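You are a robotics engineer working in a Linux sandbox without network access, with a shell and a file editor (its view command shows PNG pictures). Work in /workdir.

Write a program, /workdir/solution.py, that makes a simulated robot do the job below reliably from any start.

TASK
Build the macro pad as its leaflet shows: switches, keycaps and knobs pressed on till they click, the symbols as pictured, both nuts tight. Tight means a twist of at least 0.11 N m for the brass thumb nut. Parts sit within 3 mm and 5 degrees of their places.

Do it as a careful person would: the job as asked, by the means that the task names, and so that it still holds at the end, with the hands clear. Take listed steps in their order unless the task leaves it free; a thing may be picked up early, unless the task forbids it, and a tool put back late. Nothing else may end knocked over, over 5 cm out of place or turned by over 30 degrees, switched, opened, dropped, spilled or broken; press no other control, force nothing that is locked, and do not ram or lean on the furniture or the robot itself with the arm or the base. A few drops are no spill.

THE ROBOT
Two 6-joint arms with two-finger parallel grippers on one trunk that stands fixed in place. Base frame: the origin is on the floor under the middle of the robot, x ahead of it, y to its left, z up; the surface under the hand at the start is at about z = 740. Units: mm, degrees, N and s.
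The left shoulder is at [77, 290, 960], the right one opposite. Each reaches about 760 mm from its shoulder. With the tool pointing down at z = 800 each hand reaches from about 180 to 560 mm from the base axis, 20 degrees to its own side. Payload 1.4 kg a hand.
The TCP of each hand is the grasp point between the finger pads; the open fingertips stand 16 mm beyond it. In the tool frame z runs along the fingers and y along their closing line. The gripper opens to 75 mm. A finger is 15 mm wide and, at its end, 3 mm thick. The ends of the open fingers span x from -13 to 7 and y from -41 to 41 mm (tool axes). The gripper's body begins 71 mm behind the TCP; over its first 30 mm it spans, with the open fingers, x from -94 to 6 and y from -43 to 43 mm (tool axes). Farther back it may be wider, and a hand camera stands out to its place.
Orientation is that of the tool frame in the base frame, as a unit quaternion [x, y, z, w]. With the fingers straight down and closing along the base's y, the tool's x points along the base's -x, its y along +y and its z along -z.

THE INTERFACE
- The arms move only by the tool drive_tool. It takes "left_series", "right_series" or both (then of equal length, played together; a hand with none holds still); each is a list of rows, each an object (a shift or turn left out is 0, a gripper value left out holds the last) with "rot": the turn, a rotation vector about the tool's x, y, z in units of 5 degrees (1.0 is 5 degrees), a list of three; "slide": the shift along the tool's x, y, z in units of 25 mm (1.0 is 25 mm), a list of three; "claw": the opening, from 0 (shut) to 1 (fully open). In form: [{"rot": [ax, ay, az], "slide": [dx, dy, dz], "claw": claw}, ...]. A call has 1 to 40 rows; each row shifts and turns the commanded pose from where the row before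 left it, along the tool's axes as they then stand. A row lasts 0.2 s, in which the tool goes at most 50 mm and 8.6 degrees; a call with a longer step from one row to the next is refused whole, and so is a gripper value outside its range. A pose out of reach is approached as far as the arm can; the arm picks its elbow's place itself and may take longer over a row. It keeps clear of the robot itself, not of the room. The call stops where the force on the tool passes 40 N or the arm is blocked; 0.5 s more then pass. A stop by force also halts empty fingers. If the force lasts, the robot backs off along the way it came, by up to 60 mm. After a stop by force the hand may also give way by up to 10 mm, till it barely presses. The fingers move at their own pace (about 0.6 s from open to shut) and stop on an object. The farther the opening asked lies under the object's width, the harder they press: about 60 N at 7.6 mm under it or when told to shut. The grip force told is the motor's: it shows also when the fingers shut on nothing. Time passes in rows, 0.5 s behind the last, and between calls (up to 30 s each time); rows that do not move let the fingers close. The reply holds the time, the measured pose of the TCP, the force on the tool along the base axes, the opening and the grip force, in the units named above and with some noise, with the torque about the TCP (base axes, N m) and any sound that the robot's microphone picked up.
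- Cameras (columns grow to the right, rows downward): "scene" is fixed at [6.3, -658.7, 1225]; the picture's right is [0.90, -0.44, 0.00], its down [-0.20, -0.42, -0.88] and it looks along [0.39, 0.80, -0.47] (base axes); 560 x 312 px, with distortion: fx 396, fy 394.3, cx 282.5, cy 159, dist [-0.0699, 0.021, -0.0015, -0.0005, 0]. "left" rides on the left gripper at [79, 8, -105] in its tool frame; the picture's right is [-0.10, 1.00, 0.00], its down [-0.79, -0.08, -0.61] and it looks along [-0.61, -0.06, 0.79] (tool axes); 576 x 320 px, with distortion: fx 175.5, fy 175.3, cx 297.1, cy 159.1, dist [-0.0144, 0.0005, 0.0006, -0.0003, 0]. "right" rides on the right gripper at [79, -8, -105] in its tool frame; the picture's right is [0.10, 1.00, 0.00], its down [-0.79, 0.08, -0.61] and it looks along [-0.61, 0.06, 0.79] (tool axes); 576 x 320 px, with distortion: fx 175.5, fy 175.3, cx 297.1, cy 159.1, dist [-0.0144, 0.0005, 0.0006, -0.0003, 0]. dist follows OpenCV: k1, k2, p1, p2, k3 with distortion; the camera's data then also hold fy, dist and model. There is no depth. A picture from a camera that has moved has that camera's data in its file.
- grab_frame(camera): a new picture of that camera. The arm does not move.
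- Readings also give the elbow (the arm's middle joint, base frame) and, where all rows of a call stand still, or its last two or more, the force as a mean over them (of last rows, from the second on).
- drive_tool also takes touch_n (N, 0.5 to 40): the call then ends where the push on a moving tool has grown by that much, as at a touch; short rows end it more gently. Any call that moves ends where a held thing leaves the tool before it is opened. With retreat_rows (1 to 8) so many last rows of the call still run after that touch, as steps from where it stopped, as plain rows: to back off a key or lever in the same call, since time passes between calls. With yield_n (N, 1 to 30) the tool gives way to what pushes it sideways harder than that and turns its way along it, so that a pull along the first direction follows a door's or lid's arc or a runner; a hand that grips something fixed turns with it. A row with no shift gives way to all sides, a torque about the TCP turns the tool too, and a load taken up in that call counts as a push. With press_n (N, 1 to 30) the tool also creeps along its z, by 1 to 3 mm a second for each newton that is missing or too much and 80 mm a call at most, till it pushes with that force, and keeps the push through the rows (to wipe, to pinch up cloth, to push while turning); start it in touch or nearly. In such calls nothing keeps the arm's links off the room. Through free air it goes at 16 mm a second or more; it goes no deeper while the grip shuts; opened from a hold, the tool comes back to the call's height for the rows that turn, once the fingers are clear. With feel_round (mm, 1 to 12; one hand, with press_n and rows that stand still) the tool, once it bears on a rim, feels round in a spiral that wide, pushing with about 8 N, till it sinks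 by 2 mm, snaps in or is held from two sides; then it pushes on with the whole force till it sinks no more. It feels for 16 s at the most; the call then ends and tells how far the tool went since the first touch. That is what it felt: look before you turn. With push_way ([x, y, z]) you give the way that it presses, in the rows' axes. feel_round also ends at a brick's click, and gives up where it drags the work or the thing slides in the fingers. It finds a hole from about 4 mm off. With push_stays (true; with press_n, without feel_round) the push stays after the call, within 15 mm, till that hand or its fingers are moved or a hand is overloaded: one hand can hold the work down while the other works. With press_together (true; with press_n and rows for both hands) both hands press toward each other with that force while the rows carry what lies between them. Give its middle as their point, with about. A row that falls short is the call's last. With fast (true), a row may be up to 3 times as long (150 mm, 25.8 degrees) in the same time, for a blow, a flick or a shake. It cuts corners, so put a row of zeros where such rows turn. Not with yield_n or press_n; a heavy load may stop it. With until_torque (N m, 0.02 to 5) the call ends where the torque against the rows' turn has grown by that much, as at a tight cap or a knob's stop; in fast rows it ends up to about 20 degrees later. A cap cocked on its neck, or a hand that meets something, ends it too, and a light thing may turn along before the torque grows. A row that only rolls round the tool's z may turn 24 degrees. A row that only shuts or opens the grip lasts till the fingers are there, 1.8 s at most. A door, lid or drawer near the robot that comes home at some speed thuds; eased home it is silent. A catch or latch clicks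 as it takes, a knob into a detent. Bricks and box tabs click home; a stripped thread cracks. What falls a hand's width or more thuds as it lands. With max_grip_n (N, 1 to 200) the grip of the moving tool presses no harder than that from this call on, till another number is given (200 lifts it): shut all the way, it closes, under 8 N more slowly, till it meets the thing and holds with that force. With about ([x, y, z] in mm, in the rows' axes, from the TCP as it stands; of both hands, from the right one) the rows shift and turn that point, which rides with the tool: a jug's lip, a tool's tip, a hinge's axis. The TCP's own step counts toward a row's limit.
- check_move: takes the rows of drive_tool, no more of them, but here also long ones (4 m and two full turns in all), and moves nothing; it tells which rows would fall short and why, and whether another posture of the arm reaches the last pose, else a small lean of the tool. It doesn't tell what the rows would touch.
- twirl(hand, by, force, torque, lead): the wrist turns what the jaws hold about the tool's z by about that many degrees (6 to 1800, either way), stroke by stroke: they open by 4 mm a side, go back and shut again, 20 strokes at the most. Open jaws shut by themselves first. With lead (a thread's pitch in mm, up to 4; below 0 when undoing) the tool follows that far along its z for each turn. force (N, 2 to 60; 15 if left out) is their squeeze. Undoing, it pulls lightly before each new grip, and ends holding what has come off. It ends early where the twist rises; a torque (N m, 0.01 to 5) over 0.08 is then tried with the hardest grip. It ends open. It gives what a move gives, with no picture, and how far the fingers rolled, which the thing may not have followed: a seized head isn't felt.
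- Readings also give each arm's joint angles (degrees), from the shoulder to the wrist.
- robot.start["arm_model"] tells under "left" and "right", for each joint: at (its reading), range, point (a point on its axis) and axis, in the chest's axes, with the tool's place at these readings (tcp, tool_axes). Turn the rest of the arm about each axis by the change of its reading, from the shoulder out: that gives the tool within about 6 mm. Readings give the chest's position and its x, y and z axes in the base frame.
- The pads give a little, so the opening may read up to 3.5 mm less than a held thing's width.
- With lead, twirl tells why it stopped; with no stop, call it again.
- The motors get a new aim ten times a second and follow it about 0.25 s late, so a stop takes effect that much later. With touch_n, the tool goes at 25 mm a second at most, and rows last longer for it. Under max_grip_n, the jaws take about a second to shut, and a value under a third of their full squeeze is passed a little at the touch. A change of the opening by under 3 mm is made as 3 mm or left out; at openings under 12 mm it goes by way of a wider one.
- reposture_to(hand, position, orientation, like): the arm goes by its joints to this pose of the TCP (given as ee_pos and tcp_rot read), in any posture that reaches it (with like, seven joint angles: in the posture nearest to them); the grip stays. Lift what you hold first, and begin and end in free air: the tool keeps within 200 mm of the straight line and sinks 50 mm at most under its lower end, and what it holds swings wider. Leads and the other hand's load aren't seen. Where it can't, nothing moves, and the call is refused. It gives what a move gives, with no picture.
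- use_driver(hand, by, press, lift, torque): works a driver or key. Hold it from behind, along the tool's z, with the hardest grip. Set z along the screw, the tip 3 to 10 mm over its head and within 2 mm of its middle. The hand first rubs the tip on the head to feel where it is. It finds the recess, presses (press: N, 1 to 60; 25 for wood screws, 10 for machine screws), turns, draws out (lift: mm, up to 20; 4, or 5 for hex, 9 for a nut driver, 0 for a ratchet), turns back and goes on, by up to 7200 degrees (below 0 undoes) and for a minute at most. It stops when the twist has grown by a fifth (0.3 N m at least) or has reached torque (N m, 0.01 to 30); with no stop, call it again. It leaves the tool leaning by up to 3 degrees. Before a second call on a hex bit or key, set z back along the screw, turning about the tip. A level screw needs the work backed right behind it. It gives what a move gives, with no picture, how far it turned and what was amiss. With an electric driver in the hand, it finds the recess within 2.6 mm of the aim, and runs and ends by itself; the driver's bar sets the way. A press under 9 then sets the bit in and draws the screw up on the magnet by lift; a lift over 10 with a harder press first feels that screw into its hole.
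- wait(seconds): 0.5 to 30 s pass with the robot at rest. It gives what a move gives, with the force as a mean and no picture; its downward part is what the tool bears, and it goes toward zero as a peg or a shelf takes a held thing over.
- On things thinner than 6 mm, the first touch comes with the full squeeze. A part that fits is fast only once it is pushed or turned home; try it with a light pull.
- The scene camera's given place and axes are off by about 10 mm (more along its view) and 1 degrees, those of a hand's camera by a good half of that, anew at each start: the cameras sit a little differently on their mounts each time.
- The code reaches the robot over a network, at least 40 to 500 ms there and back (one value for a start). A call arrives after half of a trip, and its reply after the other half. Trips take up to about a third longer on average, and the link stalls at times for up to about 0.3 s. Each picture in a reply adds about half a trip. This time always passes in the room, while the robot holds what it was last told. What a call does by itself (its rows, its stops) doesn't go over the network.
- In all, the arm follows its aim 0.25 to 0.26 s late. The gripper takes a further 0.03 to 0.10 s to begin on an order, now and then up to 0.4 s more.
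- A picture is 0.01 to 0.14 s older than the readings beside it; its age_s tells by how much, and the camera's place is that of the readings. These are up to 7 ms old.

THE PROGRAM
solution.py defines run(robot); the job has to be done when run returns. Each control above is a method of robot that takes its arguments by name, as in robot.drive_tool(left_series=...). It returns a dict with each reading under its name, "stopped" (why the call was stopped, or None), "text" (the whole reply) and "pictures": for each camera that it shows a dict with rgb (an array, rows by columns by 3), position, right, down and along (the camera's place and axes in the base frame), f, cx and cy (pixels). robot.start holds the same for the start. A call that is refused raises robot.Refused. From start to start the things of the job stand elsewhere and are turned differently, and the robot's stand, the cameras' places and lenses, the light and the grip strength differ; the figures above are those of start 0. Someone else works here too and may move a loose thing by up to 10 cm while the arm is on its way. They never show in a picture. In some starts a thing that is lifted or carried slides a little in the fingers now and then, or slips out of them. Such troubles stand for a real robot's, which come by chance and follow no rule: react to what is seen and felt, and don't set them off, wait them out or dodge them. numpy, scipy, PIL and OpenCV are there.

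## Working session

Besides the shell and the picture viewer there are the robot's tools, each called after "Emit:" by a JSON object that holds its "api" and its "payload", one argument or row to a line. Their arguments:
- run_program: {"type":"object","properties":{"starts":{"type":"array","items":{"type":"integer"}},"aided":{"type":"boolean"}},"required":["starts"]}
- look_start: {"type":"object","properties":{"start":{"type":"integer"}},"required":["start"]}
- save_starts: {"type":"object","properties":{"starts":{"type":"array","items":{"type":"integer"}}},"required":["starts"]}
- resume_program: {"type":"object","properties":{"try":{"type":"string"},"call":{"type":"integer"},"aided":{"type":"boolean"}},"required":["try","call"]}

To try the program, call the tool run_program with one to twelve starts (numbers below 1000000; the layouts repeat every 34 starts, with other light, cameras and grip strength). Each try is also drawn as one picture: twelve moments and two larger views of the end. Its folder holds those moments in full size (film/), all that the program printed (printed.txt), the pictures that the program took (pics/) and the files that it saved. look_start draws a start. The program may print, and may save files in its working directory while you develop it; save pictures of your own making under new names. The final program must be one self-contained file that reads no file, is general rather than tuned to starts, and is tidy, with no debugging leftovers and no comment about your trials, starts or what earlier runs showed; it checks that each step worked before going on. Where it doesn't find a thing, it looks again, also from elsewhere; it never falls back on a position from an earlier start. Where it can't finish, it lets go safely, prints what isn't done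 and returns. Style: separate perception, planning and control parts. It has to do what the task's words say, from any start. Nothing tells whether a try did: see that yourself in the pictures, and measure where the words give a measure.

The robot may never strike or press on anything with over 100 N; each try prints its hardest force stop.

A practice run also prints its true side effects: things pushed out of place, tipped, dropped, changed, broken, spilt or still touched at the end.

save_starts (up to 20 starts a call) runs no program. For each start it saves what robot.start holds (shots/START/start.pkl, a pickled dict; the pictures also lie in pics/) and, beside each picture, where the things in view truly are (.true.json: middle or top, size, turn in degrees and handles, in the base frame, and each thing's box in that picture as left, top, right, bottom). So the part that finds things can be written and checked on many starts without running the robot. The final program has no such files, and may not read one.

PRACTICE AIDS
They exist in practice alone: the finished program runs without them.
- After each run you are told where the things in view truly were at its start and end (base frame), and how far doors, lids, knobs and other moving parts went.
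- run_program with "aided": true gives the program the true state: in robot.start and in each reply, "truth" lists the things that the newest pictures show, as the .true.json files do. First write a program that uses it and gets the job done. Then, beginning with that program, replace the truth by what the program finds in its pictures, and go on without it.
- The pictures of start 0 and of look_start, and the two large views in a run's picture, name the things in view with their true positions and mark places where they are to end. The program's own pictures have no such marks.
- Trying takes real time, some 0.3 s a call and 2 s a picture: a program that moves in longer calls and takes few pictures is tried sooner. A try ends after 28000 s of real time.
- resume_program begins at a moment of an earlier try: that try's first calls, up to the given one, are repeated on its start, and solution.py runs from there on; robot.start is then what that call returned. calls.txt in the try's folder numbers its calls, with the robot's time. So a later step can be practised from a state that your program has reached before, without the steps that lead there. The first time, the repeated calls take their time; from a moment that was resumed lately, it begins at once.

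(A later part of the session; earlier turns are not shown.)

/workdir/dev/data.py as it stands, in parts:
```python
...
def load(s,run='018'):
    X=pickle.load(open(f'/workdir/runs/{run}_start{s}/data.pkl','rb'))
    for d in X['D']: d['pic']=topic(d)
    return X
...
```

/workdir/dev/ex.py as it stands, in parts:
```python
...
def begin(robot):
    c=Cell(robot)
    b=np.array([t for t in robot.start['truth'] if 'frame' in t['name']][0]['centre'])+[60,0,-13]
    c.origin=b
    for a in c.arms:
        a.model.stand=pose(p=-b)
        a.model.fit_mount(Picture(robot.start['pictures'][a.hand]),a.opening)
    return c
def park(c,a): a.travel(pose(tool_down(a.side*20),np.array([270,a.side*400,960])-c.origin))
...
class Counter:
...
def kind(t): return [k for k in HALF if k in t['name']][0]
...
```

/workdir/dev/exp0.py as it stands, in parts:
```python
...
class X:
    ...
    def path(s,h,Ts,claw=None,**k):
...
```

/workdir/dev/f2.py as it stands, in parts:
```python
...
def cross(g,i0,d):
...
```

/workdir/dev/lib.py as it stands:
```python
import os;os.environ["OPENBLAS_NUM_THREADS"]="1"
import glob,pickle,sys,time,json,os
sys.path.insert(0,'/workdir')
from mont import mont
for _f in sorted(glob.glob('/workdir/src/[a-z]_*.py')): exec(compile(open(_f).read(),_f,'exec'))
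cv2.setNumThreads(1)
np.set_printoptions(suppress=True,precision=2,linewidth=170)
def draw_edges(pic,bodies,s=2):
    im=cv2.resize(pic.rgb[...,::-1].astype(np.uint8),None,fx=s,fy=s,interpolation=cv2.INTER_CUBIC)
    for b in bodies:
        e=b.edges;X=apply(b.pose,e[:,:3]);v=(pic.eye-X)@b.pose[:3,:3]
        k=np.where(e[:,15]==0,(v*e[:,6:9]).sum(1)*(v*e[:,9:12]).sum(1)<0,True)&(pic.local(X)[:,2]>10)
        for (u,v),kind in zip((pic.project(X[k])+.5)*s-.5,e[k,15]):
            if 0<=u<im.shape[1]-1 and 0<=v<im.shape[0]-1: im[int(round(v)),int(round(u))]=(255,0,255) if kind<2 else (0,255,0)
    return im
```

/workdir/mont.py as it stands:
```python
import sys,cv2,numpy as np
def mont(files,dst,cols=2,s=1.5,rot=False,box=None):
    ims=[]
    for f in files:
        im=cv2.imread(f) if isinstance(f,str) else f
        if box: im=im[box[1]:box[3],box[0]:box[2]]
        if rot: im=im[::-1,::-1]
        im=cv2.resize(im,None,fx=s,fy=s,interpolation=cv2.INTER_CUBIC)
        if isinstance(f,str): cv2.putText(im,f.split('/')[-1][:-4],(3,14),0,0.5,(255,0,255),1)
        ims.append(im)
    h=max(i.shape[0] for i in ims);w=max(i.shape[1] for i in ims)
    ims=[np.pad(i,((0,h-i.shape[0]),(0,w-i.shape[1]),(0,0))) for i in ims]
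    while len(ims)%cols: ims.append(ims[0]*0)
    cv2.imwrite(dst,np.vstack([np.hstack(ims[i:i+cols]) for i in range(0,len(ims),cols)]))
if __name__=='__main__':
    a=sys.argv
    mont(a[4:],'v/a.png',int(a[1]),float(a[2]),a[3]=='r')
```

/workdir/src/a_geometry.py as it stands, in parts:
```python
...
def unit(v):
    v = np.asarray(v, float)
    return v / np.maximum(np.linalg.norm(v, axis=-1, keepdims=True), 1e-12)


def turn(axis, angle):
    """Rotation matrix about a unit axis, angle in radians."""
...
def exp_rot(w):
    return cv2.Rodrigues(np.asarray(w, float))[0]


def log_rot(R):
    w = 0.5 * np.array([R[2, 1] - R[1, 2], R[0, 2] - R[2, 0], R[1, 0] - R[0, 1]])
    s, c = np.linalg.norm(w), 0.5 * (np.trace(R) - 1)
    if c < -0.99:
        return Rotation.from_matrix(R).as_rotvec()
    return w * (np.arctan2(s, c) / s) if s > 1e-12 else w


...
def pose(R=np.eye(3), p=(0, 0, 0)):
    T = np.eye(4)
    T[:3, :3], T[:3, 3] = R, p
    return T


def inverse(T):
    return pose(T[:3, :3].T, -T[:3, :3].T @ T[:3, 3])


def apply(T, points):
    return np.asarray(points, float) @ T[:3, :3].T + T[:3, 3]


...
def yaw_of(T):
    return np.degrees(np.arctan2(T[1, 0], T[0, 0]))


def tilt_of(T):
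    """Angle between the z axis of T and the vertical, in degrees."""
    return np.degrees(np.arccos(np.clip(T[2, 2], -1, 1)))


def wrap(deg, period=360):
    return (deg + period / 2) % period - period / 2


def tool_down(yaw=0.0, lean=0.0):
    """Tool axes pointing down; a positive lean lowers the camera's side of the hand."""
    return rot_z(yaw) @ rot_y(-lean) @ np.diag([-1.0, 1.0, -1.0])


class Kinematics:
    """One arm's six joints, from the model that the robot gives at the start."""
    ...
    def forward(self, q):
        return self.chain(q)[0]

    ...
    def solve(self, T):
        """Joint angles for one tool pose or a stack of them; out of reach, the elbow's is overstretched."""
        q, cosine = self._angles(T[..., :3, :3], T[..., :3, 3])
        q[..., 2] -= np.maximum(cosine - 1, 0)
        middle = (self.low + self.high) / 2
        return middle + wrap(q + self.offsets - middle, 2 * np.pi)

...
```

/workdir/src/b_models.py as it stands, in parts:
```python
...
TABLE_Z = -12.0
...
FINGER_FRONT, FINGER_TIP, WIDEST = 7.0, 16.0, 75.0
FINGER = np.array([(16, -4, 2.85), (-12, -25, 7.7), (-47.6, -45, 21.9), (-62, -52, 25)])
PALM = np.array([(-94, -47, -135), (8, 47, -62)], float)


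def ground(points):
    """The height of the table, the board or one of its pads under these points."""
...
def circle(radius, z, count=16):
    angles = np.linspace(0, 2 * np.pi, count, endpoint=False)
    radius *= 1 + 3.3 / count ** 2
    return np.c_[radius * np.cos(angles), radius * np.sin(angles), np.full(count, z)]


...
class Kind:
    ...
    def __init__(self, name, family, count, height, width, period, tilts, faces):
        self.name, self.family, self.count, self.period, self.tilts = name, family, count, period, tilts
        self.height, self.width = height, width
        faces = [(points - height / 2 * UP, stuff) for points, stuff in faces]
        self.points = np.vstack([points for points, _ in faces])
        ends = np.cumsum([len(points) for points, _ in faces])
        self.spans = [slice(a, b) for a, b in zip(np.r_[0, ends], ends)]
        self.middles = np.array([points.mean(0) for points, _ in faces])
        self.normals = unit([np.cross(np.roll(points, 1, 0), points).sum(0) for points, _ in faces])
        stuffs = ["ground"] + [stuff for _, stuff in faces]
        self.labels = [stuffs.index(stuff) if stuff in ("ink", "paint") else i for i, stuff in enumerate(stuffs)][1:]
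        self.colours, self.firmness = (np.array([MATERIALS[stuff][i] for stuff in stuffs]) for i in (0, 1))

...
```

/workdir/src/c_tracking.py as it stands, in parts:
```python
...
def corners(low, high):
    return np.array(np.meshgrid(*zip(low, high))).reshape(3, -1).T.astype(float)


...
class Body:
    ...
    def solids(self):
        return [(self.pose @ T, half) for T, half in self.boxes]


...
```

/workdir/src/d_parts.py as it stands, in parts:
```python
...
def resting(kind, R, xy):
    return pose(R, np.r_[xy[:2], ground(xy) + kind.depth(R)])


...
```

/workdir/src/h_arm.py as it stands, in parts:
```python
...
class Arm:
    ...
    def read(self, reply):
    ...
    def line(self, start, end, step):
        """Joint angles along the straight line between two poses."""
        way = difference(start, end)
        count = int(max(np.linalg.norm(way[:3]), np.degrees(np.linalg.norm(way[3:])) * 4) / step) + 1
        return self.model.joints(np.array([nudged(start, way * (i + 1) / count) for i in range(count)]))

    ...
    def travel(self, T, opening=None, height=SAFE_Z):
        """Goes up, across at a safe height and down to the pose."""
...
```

View /workdir/v/a.png

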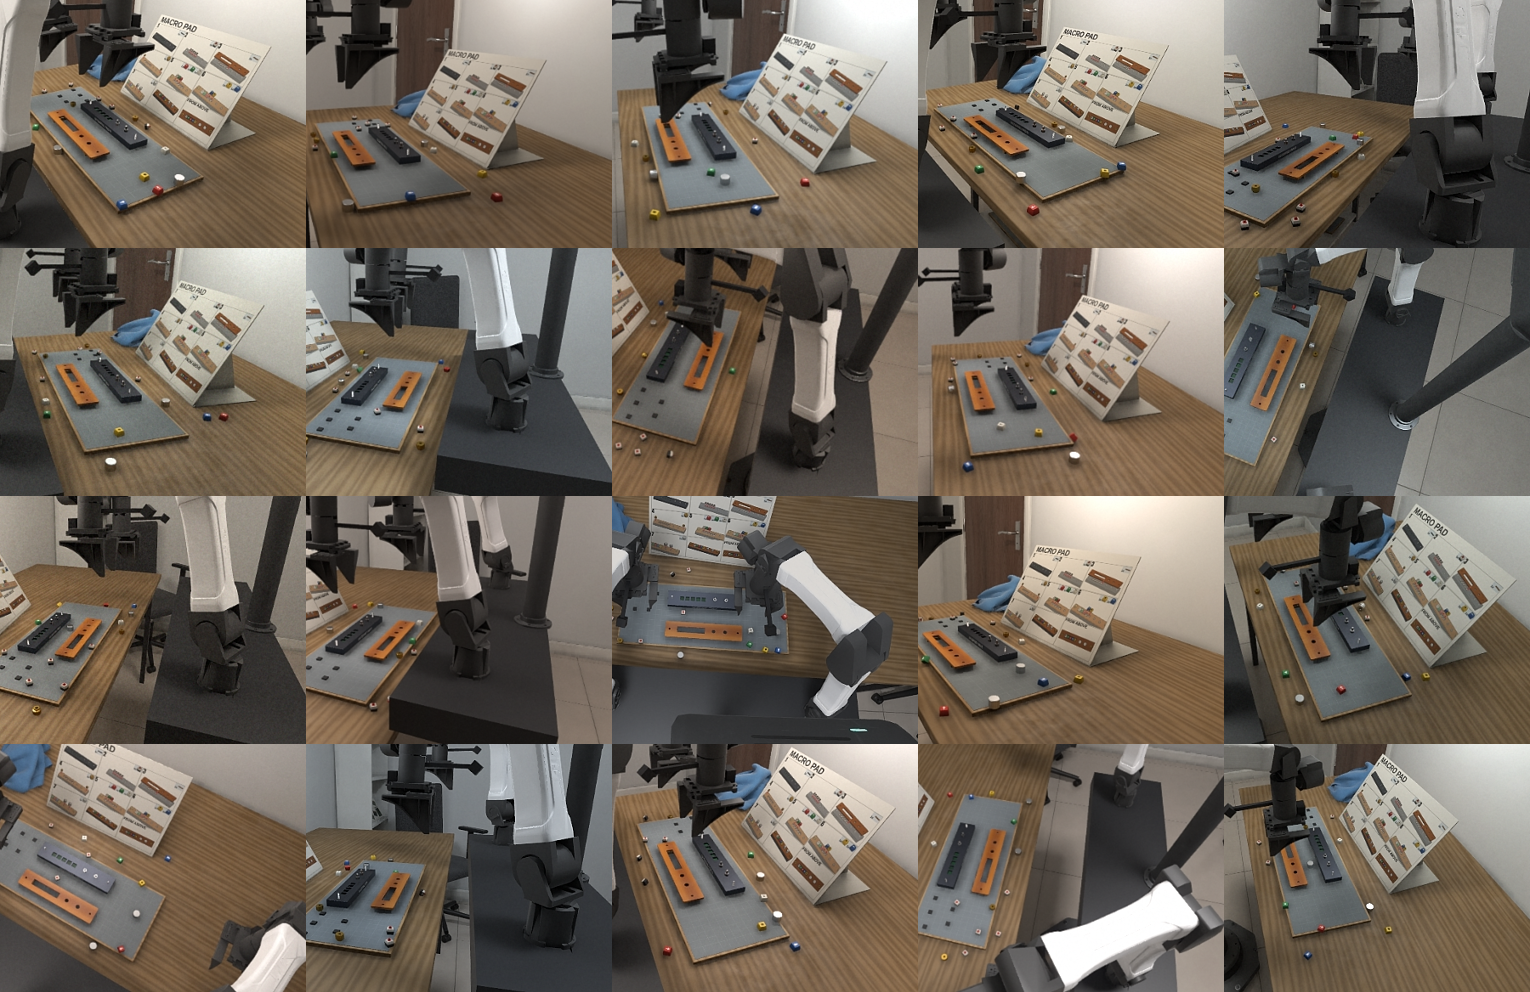

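```bash
cd /workdir; cat > src/g_planning.py <<'E'


# =============================================================================
# Planning: how to take a part, and where to put it down on the way
# =============================================================================
YAWS = np.arange(-180, 180, 15.0)
LEANS = np.array([-35, -25, -12, 0, 10, 20, 30, 38, 45.0])
DOWN = np.array([[tool_down(yaw, lean) for lean in LEANS] for yaw in YAWS])
HOVER = 22.0
REGRASP_COST = 9.0


def hand_points(opening):
    """Points on the hand's surface, close together near the fingertips, and the room that each needs."""
    points = []
    for z in (16, 13, 10, 7, 3, -1, -6, -12, -22, -35, -50):
        back, thick = (np.interp(-z, -FINGER[:, 0], FINGER[:, i]) for i in (1, 2))
        across = np.linspace(back, FINGER_FRONT, 5 if z > 0 else 6)
        points += [(x, side * (opening / 2 + t), z) for x in across for side in (-1, 1) for t in (0, thick)]
    points += [(x, y, -64) for x in np.linspace(-94, 8, 6) for y in np.linspace(-47, 47, 5)]
    points += [p for block_ in (PALM, CAMERA, WRIST) for p in corners(*block_)]
    points = np.array(points)
    return points, np.clip(0.06 * (np.linalg.norm(points - (0, 0, FINGER_TIP), axis=1) - 20), 0, 7)


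def distance(points, solid):
    """How far points lie outside a box whose upright edges are rounded."""
    T, half, radius = solid
    out = np.abs((points - T[:3, 3]) @ T[:3, :3]) - half
    for a, b, rounding in ((0, 1, radius), (0, 2, 0)):
        u, v = out[..., a] + rounding, out[..., b] + rounding
        out[..., a] = np.hypot(np.maximum(u, 0), np.maximum(v, 0)) + np.minimum(np.maximum(u, v), 0) - rounding
    return out[..., 0]


def clearance(tools, opening, solids):
    """The room between the hand and the table or these solids, for each of a stack of tool poses."""
    local, room = hand_points(opening)
    points = local @ tools[:, :3, :3].transpose(0, 2, 1) + tools[:, None, :3, 3]
    least = (points[..., 2] - TABLE_Z - room).min(1)
    for solid in solids:
        T, half, _ = solid
        near = np.linalg.norm(points[..., :2] - T[:2, 3], axis=-1) < np.linalg.norm(half) + 15
        near &= points[..., 2] < T[2, 3] + np.abs(T[2, :3]) @ half + 15
        gaps = np.full(near.shape, 15.0)
        gaps[near] = distance(points[near], solid)
        least = np.minimum(least, (gaps - room).min(1))
    return least


def room_cost(room):
    return np.where(room > -0.5, np.maximum(2.5 - room, 0) ** 2, np.inf)


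def reach_cost(arm, tools, hover=HOVER):
    above = tools.copy()
    above[..., 2, 3] += hover
    margin = np.minimum(arm.margin(tools), arm.margin(above) + 3)
    return np.where(margin > 1, (np.maximum(14 - margin, 0) / 5) ** 2, np.inf) + arm.crowding(tools)


def tool_poses(R, middles, offset):
    """Tool poses of orientations R that have a part's middle at this offset; stacks are broadcast."""
    places = middles - (R @ np.asarray(offset, float)[..., None])[..., 0]
    T = np.zeros(places.shape[:-1] + (4, 4))
    T[..., :3, :3], T[..., :3, 3], T[..., 3, 3] = R, places, 1
    return T


def pad_point(lean):
    """Where a part's middle should lie between the finger pads: near the lowest corner of a leaning hand."""
    return np.stack(np.broadcast_arrays(1.5 + 2.5 * np.clip(np.divide(lean, 20), -1.4, 1), 0.0, 13.0), -1)


def square_yaws(kind, R):
    """The yaws of the tool at which the fingers close squarely on the part's sides."""
    if not kind.period and abs(R[2, 2]) > 0.97:
        return YAWS
    normals = R.T[:2] if kind.period else [unit(np.cross(UP, R[:, 2]))]
    return np.array([wrap(np.degrees(np.arctan2(-n[0], n[1])) + half) for n in normals if abs(n[2]) < 0.5
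                     for half in (0, 180)])


def squared(kind, R):
    """The part's orientation in the tool frame once the fingers have pressed its sides flat."""
    normal = max(R.T[:2], key=lambda n: abs(n[1])) if kind.period else unit(np.eye(3)[1] - R[1, 2] * R[:, 2])
    return exp_rot(np.cross(normal * np.sign(normal[1]), (0, 1, 0))) @ R


class Grip:
    """One way to take a part: the arm, the tool's pose and the part's pose in the tool frame."""

    def __init__(self, arm, part, tool, yaw, lean, opening, square, cost):
        self.arm, self.tool, self.yaw, self.lean = arm, tool, yaw, lean
        self.opening, self.square, self.cost = opening, square, cost
        self.hold = inverse(tool) @ part.pose
        if square:
            self.hold[:3, :3] = squared(part.kind, self.hold[:3, :3])


class Planner:
    """Chooses the next pick of a part, and either its seat or a free spot on the mat to take it to."""
    SHIFTS = [((0, 0, 0), 0.0), ((0, 0, 1.4), 0.7), ((-2.5, 0, 0.5), 2.0), ((2.5, 0, 0.5), 2.0)]
    GAPS = [(5.0, 0.0), (3.0, 1.5), (1.8, 4.0)]

    def __init__(self, arms, solids, part, seat):
        self.arms, self.solids, self.part, self.kind, self.seat = arms, solids, part, part.kind, seat
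        self.grips = sorted(self._grips(), key=lambda grip: grip.cost)
        self.entries = [self._entry_costs(arm) for arm in arms]

    def _grips(self):
        R, middle = self.part.pose[:3, :3], self.part.pose[:3, 3]
        true_yaws = square_yaws(self.kind, R)
        others = [yaw for yaw in YAWS if np.abs(wrap(true_yaws - yaw)).min(initial=90) > 10]
        lying = abs(R[2, 2]) < 0.97
        others += list(wrap(true_yaws + 90)) * lying
        for i, yaw in enumerate(np.r_[true_yaws, others]):
            square = i < len(true_yaws)
            skew = abs(wrap(true_yaws - yaw, 90)).min(initial=20)
            leans = LEANS if square else LEANS[2:7]
            width = np.ptp(self.kind.points @ (R.T @ tool_down(yaw)[:, 1]))
            axes = np.array([tool_down(yaw, lean) for lean in leans])
            offsets = pad_point(leans * (R[2, 2] > 0.97 or not square))[:, None] + [shift for shift, _ in self.SHIFTS]
            tools = tool_poses(axes[:, None], middle, offsets)
            flat = tools.reshape(-1, 4, 4)
            reach = [reach_cost(arm, tools) for arm in self.arms]
            if not np.isfinite(reach).any():
                continue
            shut = clearance(flat, width, self.solids)
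            costs = np.array([room_cost(np.minimum(clearance(flat, width + 2 * gap, self.solids), shut)) + extra
                              for gap, extra in self.GAPS]).reshape(len(self.GAPS), *tools.shape[:2])
            costs += np.array([extra for _, extra in self.SHIFTS]) + skew / 6
            for arm, arm_cost in zip(self.arms, reach):
                for j, lean in enumerate(leans):
                    total = costs[:, j] + arm_cost[j]
                    gap, shift = np.unravel_index(total.argmin(), total.shape)
                    if np.isfinite(total.min()):
                        yield Grip(arm, self.part, tools[j, shift], yaw, lean, width + 2 * self.GAPS[gap][0], square,
                                   total.min())

    def _entry_costs(self, arm):
        """The cost of fitting the part, for each yaw (from the case's) and lean of the tool."""
        entry = self.seat.entry(self.kind)
        tools = tool_poses(self.seat.case.pose[:3, :3] @ DOWN, entry[:3, 3], pad_point(LEANS))
        cost = reach_cost(arm, tools, 12) + self.seat.awkwardness(YAWS[:, None], LEANS)
        possible = np.isfinite(cost)
        tools[..., 2, 3] -= self.seat.slip
        room = clearance(tools[possible], self.kind.width + 2, self.solids)
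        cost[possible] += np.where(room > -2.5, np.maximum(2 - room, 0), np.inf)
        return cost

    def _fits(self, spin):
        """The yaws, as indices, at which a tool that is turned by `spin` from the part can fit it."""
        if not self.kind.period:
            return np.arange(len(YAWS))
        return np.flatnonzero(np.abs(wrap(YAWS - spin - self.seat.yaw, self.kind.period)) < 7.6)

    def _entry(self, arm, R, yaw, lean):
        """The least cost, and the yaw for it, of fitting an upright part of orientation R from this grip."""
        fits = self._fits(yaw - yaw_of(R))
        costs = self.entries[self.arms.index(arm)][fits, np.searchsorted(LEANS, lean)]
        return costs.min(), YAWS[fits[costs.argmin()]]

    def direct(self):
        """The best way straight to the seat: (cost, grip, yaw of the tool there)."""
        ways = [(np.inf, None, None)]
        for grip in self.grips if tilt_of(self.part.pose) < 10 else []:
            if grip.square:
                cost, yaw = self._entry(grip.arm, self.part.pose, grip.yaw, grip.lean)
                ways.append((grip.cost + cost, grip, yaw))
        return min(ways, key=lambda way: way[0])

    def _landing(self, R):
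        """The tilt in which a part let go in this orientation comes to rest, and the risk that it does not."""
        tilt = tilt_of(R)
        rest = min(self.kind.rests, key=lambda rest: abs(rest - tilt) - 6 * (rest == 0))
        return rest, (abs(rest - tilt) / 11) ** 2 if abs(rest - tilt) < 33 else np.inf

    def _next_grips(self, R):
        """For a part at rest in orientation R: (arm's index, yaw, lean's index, cost of what is then left)."""
        tilt = tilt_of(R)
        for yaw in square_yaws(self.kind, R):
            for j, lean in enumerate(LEANS):
                for i, arm in enumerate(self.arms):
                    if tilt < 1:
                        left = self._entry(arm, R, yaw, lean)[0]
                    else:
                        turned = [tool_down(0, end) @ tool_down(yaw, lean).T @ R for end in LEANS[[0, -1]]]
                        left = min(REGRASP_COST * (1.5 + 1.5 * np.ceil(rest / 110)) + risk if rest < tilt - 20 else np.inf
                                   for rest, risk in map(self._landing, turned))
                    if np.isfinite(left):
                        yield i, yaw, j, left

    def _spots(self):
        spots = np.array([(x, y, 8) for x in np.arange(-96, 97, 24.0) for y in np.arange(-275, 276, 25.0)])
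        room = np.min([distance(spots, solid) for solid in self.solids[1:]], axis=0)
        return spots[room > 21], 0.1 * np.maximum(45 - room[room > 21], 0)

    def staged(self):
        """The best way to a spot on the mat that brings the part nearer to its seat: (cost, grip, tool's pose there)."""
        spots, cramped = self._spots()
        tools = tool_poses(DOWN, spots[:, None, None], pad_point(0))
        reach = np.array([reach_cost(arm, tools) for arm in self.arms])
        prospects, ways = {}, []
        for grip in self.grips:
            for j, lean in enumerate(LEANS):
                R = tool_down(0, lean) @ grip.hold[:3, :3]
                rest, risk = self._landing(R)
                if lean != grip.lean and not (grip.square and tilt_of(self.part.pose) >= 10) or not np.isfinite(risk):
                    continue
                R = turn(unit(np.cross(UP, R[:, 2])), np.radians(rest - tilt_of(R))) @ R if tilt_of(R) % 180 > 0.1 else R
                key = rest, tuple(np.rint(wrap(square_yaws(self.kind, R)[:1]) / 15)), round(yaw_of(R) / 15) * bool(
                    self.kind.period), tuple(np.rint(R[:, 2]))
                if key not in prospects:
                    prospects[key] = np.full(reach.shape[1:3], np.inf)
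                    for i, yaw, k, left in self._next_grips(R):
                        costs = np.roll(reach[i, :, :, k], -round(yaw / 15), axis=1) + left
                        prospects[key] = np.minimum(prospects[key], costs)
                costs = reach[self.arms.index(grip.arm), :, :, j] + prospects[key]
                costs = costs + cramped[:, None] + np.linalg.norm(spots - self.part.pose[:3, 3], axis=1)[:, None] / 300
                costs += grip.cost + risk + REGRASP_COST + abs(lean) / 40
                for best in np.argsort(costs, axis=None)[:6]:
                    spot, yaw = np.unravel_index(best, costs.shape)
                    ways.append((costs[spot, yaw], grip, spots[spot], DOWN[yaw, j]))
        best = np.inf, None, None
        for cost, grip, spot, axes in sorted(ways, key=lambda way: way[0]):
            if cost >= best[0]:
                break
            tool = resting(self.kind, axes @ grip.hold[:3, :3], spot) @ inverse(grip.hold)
            tool[2, 3] += max(0, 1.2 - apply(tool, hand_points(0)[0])[:, 2].min())
            cost += room_cost(clearance(tool[None], grip.opening, self.solids[1:]) - 1)[0]
            best = min(best, (cost, grip, tool), key=lambda way: way[0])
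        return best
E
python3 - <<'E'
import re
p='/workdir/src/b_models.py';s=open(p).read()
s=s.replace('''PALM = np.array([(-94, -47, -135), (8, 47, -62)], float)
''','''PALM = np.array([(-94, -47, -135), (8, 47, -62)], float)
CAMERA = np.array([(62, -26, -128), (98, 26, -92)], float)
WRIST = np.array([(-35, -35, -230), (35, 35, -135)], float)
''')
s=s.replace('''        self.height, self.width = height, width
''','''        self.height, self.width = height, width
        self.rests = [tilt for tilt in tilts if tilt % 180 == 0 or tilt > 60]
''')
open(p,'w').write(s)
E
```

```text
(no output)
```

```bash
cd /workdir; cat > solution.py <<'E'
import sys; sys.path.insert(0,'/workdir/dev')
from ex import *
def run(robot):
    robot=Counter(robot);c=begin(robot);L,R=c.arms
    park(c,R);a=L
    rng=np.random.default_rng(int(c.origin[0]+c.origin[1]));out=[]
    a.travel(pose(tool_down(0),np.array([380,200,880])-c.origin))
    n=0;t0=time.time()
    while len(out)<420:
        p=np.array([rng.uniform(190,380),rng.uniform(-150,460),rng.choice([750,775,830])]);yaw=rng.uniform(-180,180);lean=rng.choice(LEANS)
        T=pose(tool_down(yaw,lean),p);q=a.kinematics.solve(T);m=a.kinematics.margin(q)
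        if m<4: continue
        rows=[];last=a.command
        for f in (.34,.67,1):
            U=a.kinematics.forward(a.aim+(q-a.aim)*f);st=inverse(last)@U;last=U
            rows.append({"rot":(np.degrees(log_rot(st[:3,:3]))/5).tolist(),"slide":(st[:3,3]/25).tolist()})
        r=robot.check_move(left_series=rows)
        txt=r['text'] if isinstance(r,dict) else r
        out.append((p,yaw,lean,q,m,txt))
        if len(out)<4: print(list(r),txt)
    pickle.dump(out,open('cm.pkl','wb'));print(time.time()-t0)
E
```

```text
(no output)
```

Emit:
{"api": "run_program", "payload": {
  "starts": [22,29],
  "aided": true
}}

```text
start 22: the program ran to its end; ended at 43 s after 422 calls; force stops 0; side effects: none; picture: runs/020_start22/film.png
truly, at the start (base frame, mm): wooden top frame middle [365.0, 30.0, 765.0], turned -90.0 degrees; key switch middle [588.0, 254.0, 748.0], turned -147.0 degrees; key switch middle [306.0, 208.0, 760.0], turned 151.0 degrees; key switch middle [437.0, 236.0, 764.0], turned 134.0 degrees; key switch middle [397.0, 230.0, 760.0], turned -113.0 degrees; key switch middle [446.0, 378.0, 748.0], turned -138.0 degrees; brass thumb nut middle [267.0, 238.0, 747.0], turned 161.0 degrees; brass thumb nut middle [341.0, 316.0, 759.0], turned -147.0 degrees; white keycap middle [612.0, -206.0, 746.0], turned -179.0 degrees; green keycap middle [592.0, 38.0, 746.0], turned 49.0 degrees; red keycap middle [267.0, -276.0, 746.0], turned 30.0 degrees; blue keycap middle [660.0, -238.0, 746.0], turned -36.0 degrees; yellow keycap middle [305.0, -324.0, 746.0], turned 60.0 degrees; encoder knob middle [293.0, 66.0, 748.0], turned 105.0 degrees; encoder knob middle [294.0, -224.0, 748.0], turned 104.0 degrees; macro pad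 board middle [425.0, 30.0, 751.0], turned -90.0 degrees
truly, at the end (base frame, mm): wooden top frame middle [365.0, 30.0, 765.0], turned -90.0 degrees; key switch middle [588.0, 254.0, 748.0], turned -147.0 degrees; key switch middle [306.0, 208.0, 760.0], turned 151.0 degrees; key switch middle [437.0, 236.0, 764.0], turned 134.0 degrees; key switch middle [397.0, 230.0, 760.0], turned -113.0 degrees; key switch middle [446.0, 378.0, 748.0], turned -138.0 degrees; brass thumb nut middle [267.0, 238.0, 747.0], turned 161.0 degrees; brass thumb nut middle [341.0, 316.0, 759.0], turned -147.0 degrees; white keycap middle [612.0, -206.0, 746.0], turned -179.0 degrees; green keycap middle [592.0, 38.0, 746.0], turned 49.0 degrees; red keycap middle [267.0, -276.0, 746.0], turned 30.0 degrees; blue keycap middle [660.0, -238.0, 746.0], turned -36.0 degrees; yellow keycap middle [305.0, -324.0, 746.0], turned 60.0 degrees; encoder knob middle [293.0, 66.0, 748.0], turned 105.0 degrees; encoder knob middle [294.0, -224.0, 748.0], turned 104.0 degrees; macro pad board middle [425.0, 30.0, 751.0], turned -90.0 degrees
['stopped', 'text', 'every row is in reach', 'truth', 'pictures'] every row is in reach
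['stopped', 'text', 'every row is in reach', 'truth', 'pictures'] every row is in reach
['stopped', 'text', 'every row is in reach', 'truth', 'pictures'] every row is in reach
52.12485074996948

start 29: the program ran to its end; ended at 192 s after 422 calls; force stops 0; side effects: none; picture: runs/020_start29/film.png
truly, at the start (base frame, mm): wooden top frame middle [315.0, -20.0, 765.0], turned -90.0 degrees; key switch middle [533.0, -23.0, 748.0], turned -24.0 degrees; key switch middle [282.0, 264.0, 760.0], turned 175.0 degrees; key switch middle [540.0, 84.0, 748.0], turned -49.0 degrees; key switch middle [323.0, 186.0, 760.0], turned 26.0 degrees; key switch middle [370.0, 335.0, 748.0], turned -65.0 degrees; brass thumb nut middle [520.0, 23.0, 747.0], turned -118.0 degrees; brass thumb nut middle [535.0, 195.0, 747.0], turned -150.0 degrees; white keycap middle [541.0, -172.0, 746.0], turned -102.0 degrees; green keycap middle [475.0, -204.0, 758.0], turned -45.0 degrees; red keycap middle [208.0, -336.0, 746.0], turned 175.0 degrees; blue keycap middle [552.0, -258.0, 746.0], turned -128.0 degrees; yellow keycap middle [396.0, -314.0, 758.0], turned -158.0 degrees; encoder knob middle [257.0, -200.0, 760.0], turned -180.0 degrees; encoder knob middle [480.0, -356.0, 748.0], turned 165.0 degrees; macro pad case middle [430.0, -20.0, 770.0], turned -90.0 degrees
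truly, at the end (base frame, mm): wooden top frame middle [315.0, -20.0, 765.0], turned -90.0 degrees; key switch middle [533.0, -23.0, 748.0], turned -24.0 degrees; key switch middle [282.0, 264.0, 760.0], turned 175.0 degrees; key switch middle [540.0, 84.0, 748.0], turned -49.0 degrees; key switch middle [323.0, 186.0, 760.0], turned 26.0 degrees; key switch middle [370.0, 335.0, 748.0], turned -65.0 degrees; brass thumb nut middle [520.0, 23.0, 747.0], turned -118.0 degrees; brass thumb nut middle [535.0, 195.0, 747.0], turned -150.0 degrees; white keycap middle [541.0, -172.0, 746.0], turned -102.0 degrees; green keycap middle [475.0, -204.0, 758.0], turned -45.0 degrees; red keycap middle [208.0, -336.0, 746.0], turned 175.0 degrees; blue keycap middle [552.0, -258.0, 746.0], turned -128.0 degrees; yellow keycap middle [396.0, -314.0, 758.0], turned -158.0 degrees; encoder knob middle [257.0, -200.0, 760.0], turned -180.0 degrees; encoder knob middle [480.0, -356.0, 748.0], turned 165.0 degrees; macro pad case middle [430.0, -20.0, 770.0], turned -90.0 degrees
['stopped', 'text', 'left hand would fall short', 'truth', 'pictures'] left hand would fall short: row 3 (row 3: the arm would meet the robot's body; short by 32.0 mm and 6.0 degrees; no clear posture reaches the last pose from here; it does with the tool turned by [-12.0, 4.0, -7.0] degrees about the base axes)
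['stopped', 'text', 'left hand would fall short', 'truth', 'pictures'] left hand would fall short: row 3 (row 3: the arm would meet the robot's body; short by 79.0 mm and 27.0 degrees; no clear posture reaches the last pose from here)
['stopped', 'text', 'every row is in reach', 'truth', 'pictures'] every row is in reach
95.50677442550659
```

```bash
cd /workdir; cat > dev/cm.py <<'E'
from lib import *
import re,collections
O=sum([pickle.load(open(f'/workdir/runs/020_start{s}/cm.pkl','rb')) for s in (22,29)],[])
C=collections.Counter(re.sub(r'[-\d.]+','N',o[5])[:110] for o in O)
for k,v in C.most_common(8): print(v,k)
bad=np.array(['row 3:' in o[5] for o in O]);print(bad.sum(),len(O))
pts=np.vstack([corners(*PALM),corners(*CAMERA),corners(*WRIST)])
F=[]
for o in O:
    T=pose(tool_down(o[1],o[2]),o[0]);P=apply(T,pts)
    F.append([P[:8,0].min(),P[8:16,0].min(),P[16:,0].min(),*apply(T,(79,0,-105)),*apply(T,(-94,0,-80)),*apply(T,(0,0,-230))])
F=np.array(F)
import matplotlib
E
cd dev; sed -i '/matplotlib/d' cm.py; cat >> cm.py <<'E'
im=np.full((700,1500,3),255,np.uint8)
for k,cols in enumerate([(3,4),(6,7),(9,10)]):
    for f,b in zip(F,bad):
        cv2.circle(im,(int(k*500+f[cols[0]]),int(550-f[cols[1]])),3,(0,0,255) if b else (0,160,0),-1 if b else 1)
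    for x in (0,100,200,300): cv2.line(im,(k*500+x,0),(k*500+x,700),(200,200,200))
    for y in (0,290): cv2.line(im,(k*500,550-y),(k*500+480,550-y),(200,200,200))
cv2.imwrite('../v/a.png',im)
E
python3 cm.py
```

```text
630 every row is in reach
204 left hand would fall short: row N (row N: the arm would meet the robot's body; short by N mm and N degrees; no
4 left hand would fall short: row N, N (row N: the arm would meet the robot's body; short by N mm and N degrees;
2 left hand would fall short: row N (row N: the arm would meet the robot's body; short by N mm and N degrees; an
206 840
```

View /workdir/v/a.png

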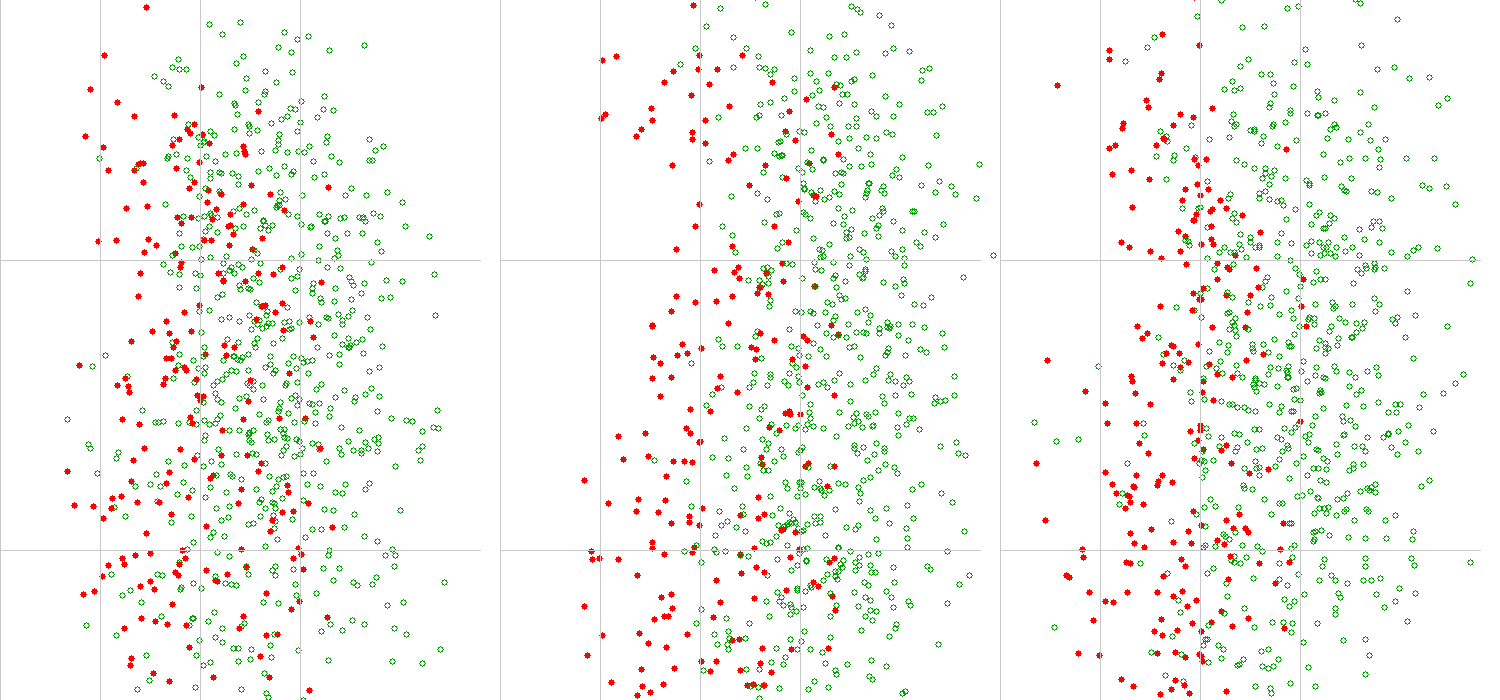

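```bash
cd /workdir/dev; cat > cm.py <<'E'
from lib import *
O=sum([pickle.load(open(f'/workdir/runs/020_start{s}/cm.pkl','rb')) for s in (22,29)],[])
bad=np.array(['row 3:' in o[5] for o in O])
T=np.array([pose(tool_down(o[1],o[2]),o[0]) for o in O])
loc=np.vstack([hand_points(75)[0],[(0,0,-270)]])
P=loc@T[:,:3,:3].transpose(0,2,1)+T[:,None,:3,3]
st=pickle.load(open('/workdir/shots/22/start.pkl','rb'));K=Kinematics(st,'left');print(K.points)
res=[]
for Z0 in range(760,1020,20):
  for X0 in range(100,260,10):
    u,v=P[...,0]-X0,P[...,2]-Z0;d=(np.hypot(np.maximum(u,0),np.maximum(v,0))+np.minimum(np.maximum(u,v),0)).min(1)
    for R in range(40,160,10):
      d2=np.minimum(d,np.hypot(P[...,0]-77,P[...,1]-290).min(1)-R)
      for m in (0,10,20,30,40):
        res.append((((d2<m)!=bad).sum(),Z0,X0,R,m,((d2>=m)&bad).sum()))
print(sorted(res)[:8])
_,Z0,X0,R,m,_=sorted(res)[0]
u,v=P[...,0]-X0,P[...,2]-Z0;d=(np.hypot(np.maximum(u,0),np.maximum(v,0))+np.minimum(np.maximum(u,v),0)).min(1);d2=np.minimum(d,np.hypot(P[...,0]-77,P[...,1]-290).min(1)-R)-m
for lo in range(-40,80,10): k=(d2>=lo)&(d2<lo+10);print(lo,k.sum(),bad[k].sum())
for o,x,b in zip(O,d2,bad):
    if b and x>15: print(o[0],round(o[1]),o[2],np.degrees(o[3]).round(),round(x),o[5][70:110])
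E
python3 cm.py
```

```text
[[  60.   300.   919. ]
 [  77.8  290.9  959.9]
 [ 113.   273.  1220.9]
 [ 337.7  158.6 1214.6]
 [ 373.2  140.6 1140.7]
 [ 337.9  158.2 1105.3]]
[(np.int64(44), 860, 160, 40, 0, np.int64(13)), (np.int64(44), 860, 160, 50, 0, np.int64(13)), (np.int64(45), 820, 160, 40, 10, np.int64(19)), (np.int64(45), 820, 160, 50, 10, np.int64(18)), (np.int64(45), 860, 160, 60, 0, np.int64(13)), (np.int64(46), 840, 140, 40, 20, np.int64(17)), (np.int64(46), 840, 160, 60, 0, np.int64(28)), (np.int64(47), 840, 160, 50, 0, np.int64(30))]
-40 39 39
-30 30 28
-20 56 47
-10 57 42
0 63 10
10 52 3
20 45 0
30 39 0
40 50 0
50 42 0
60 45 0
70 54 0
```

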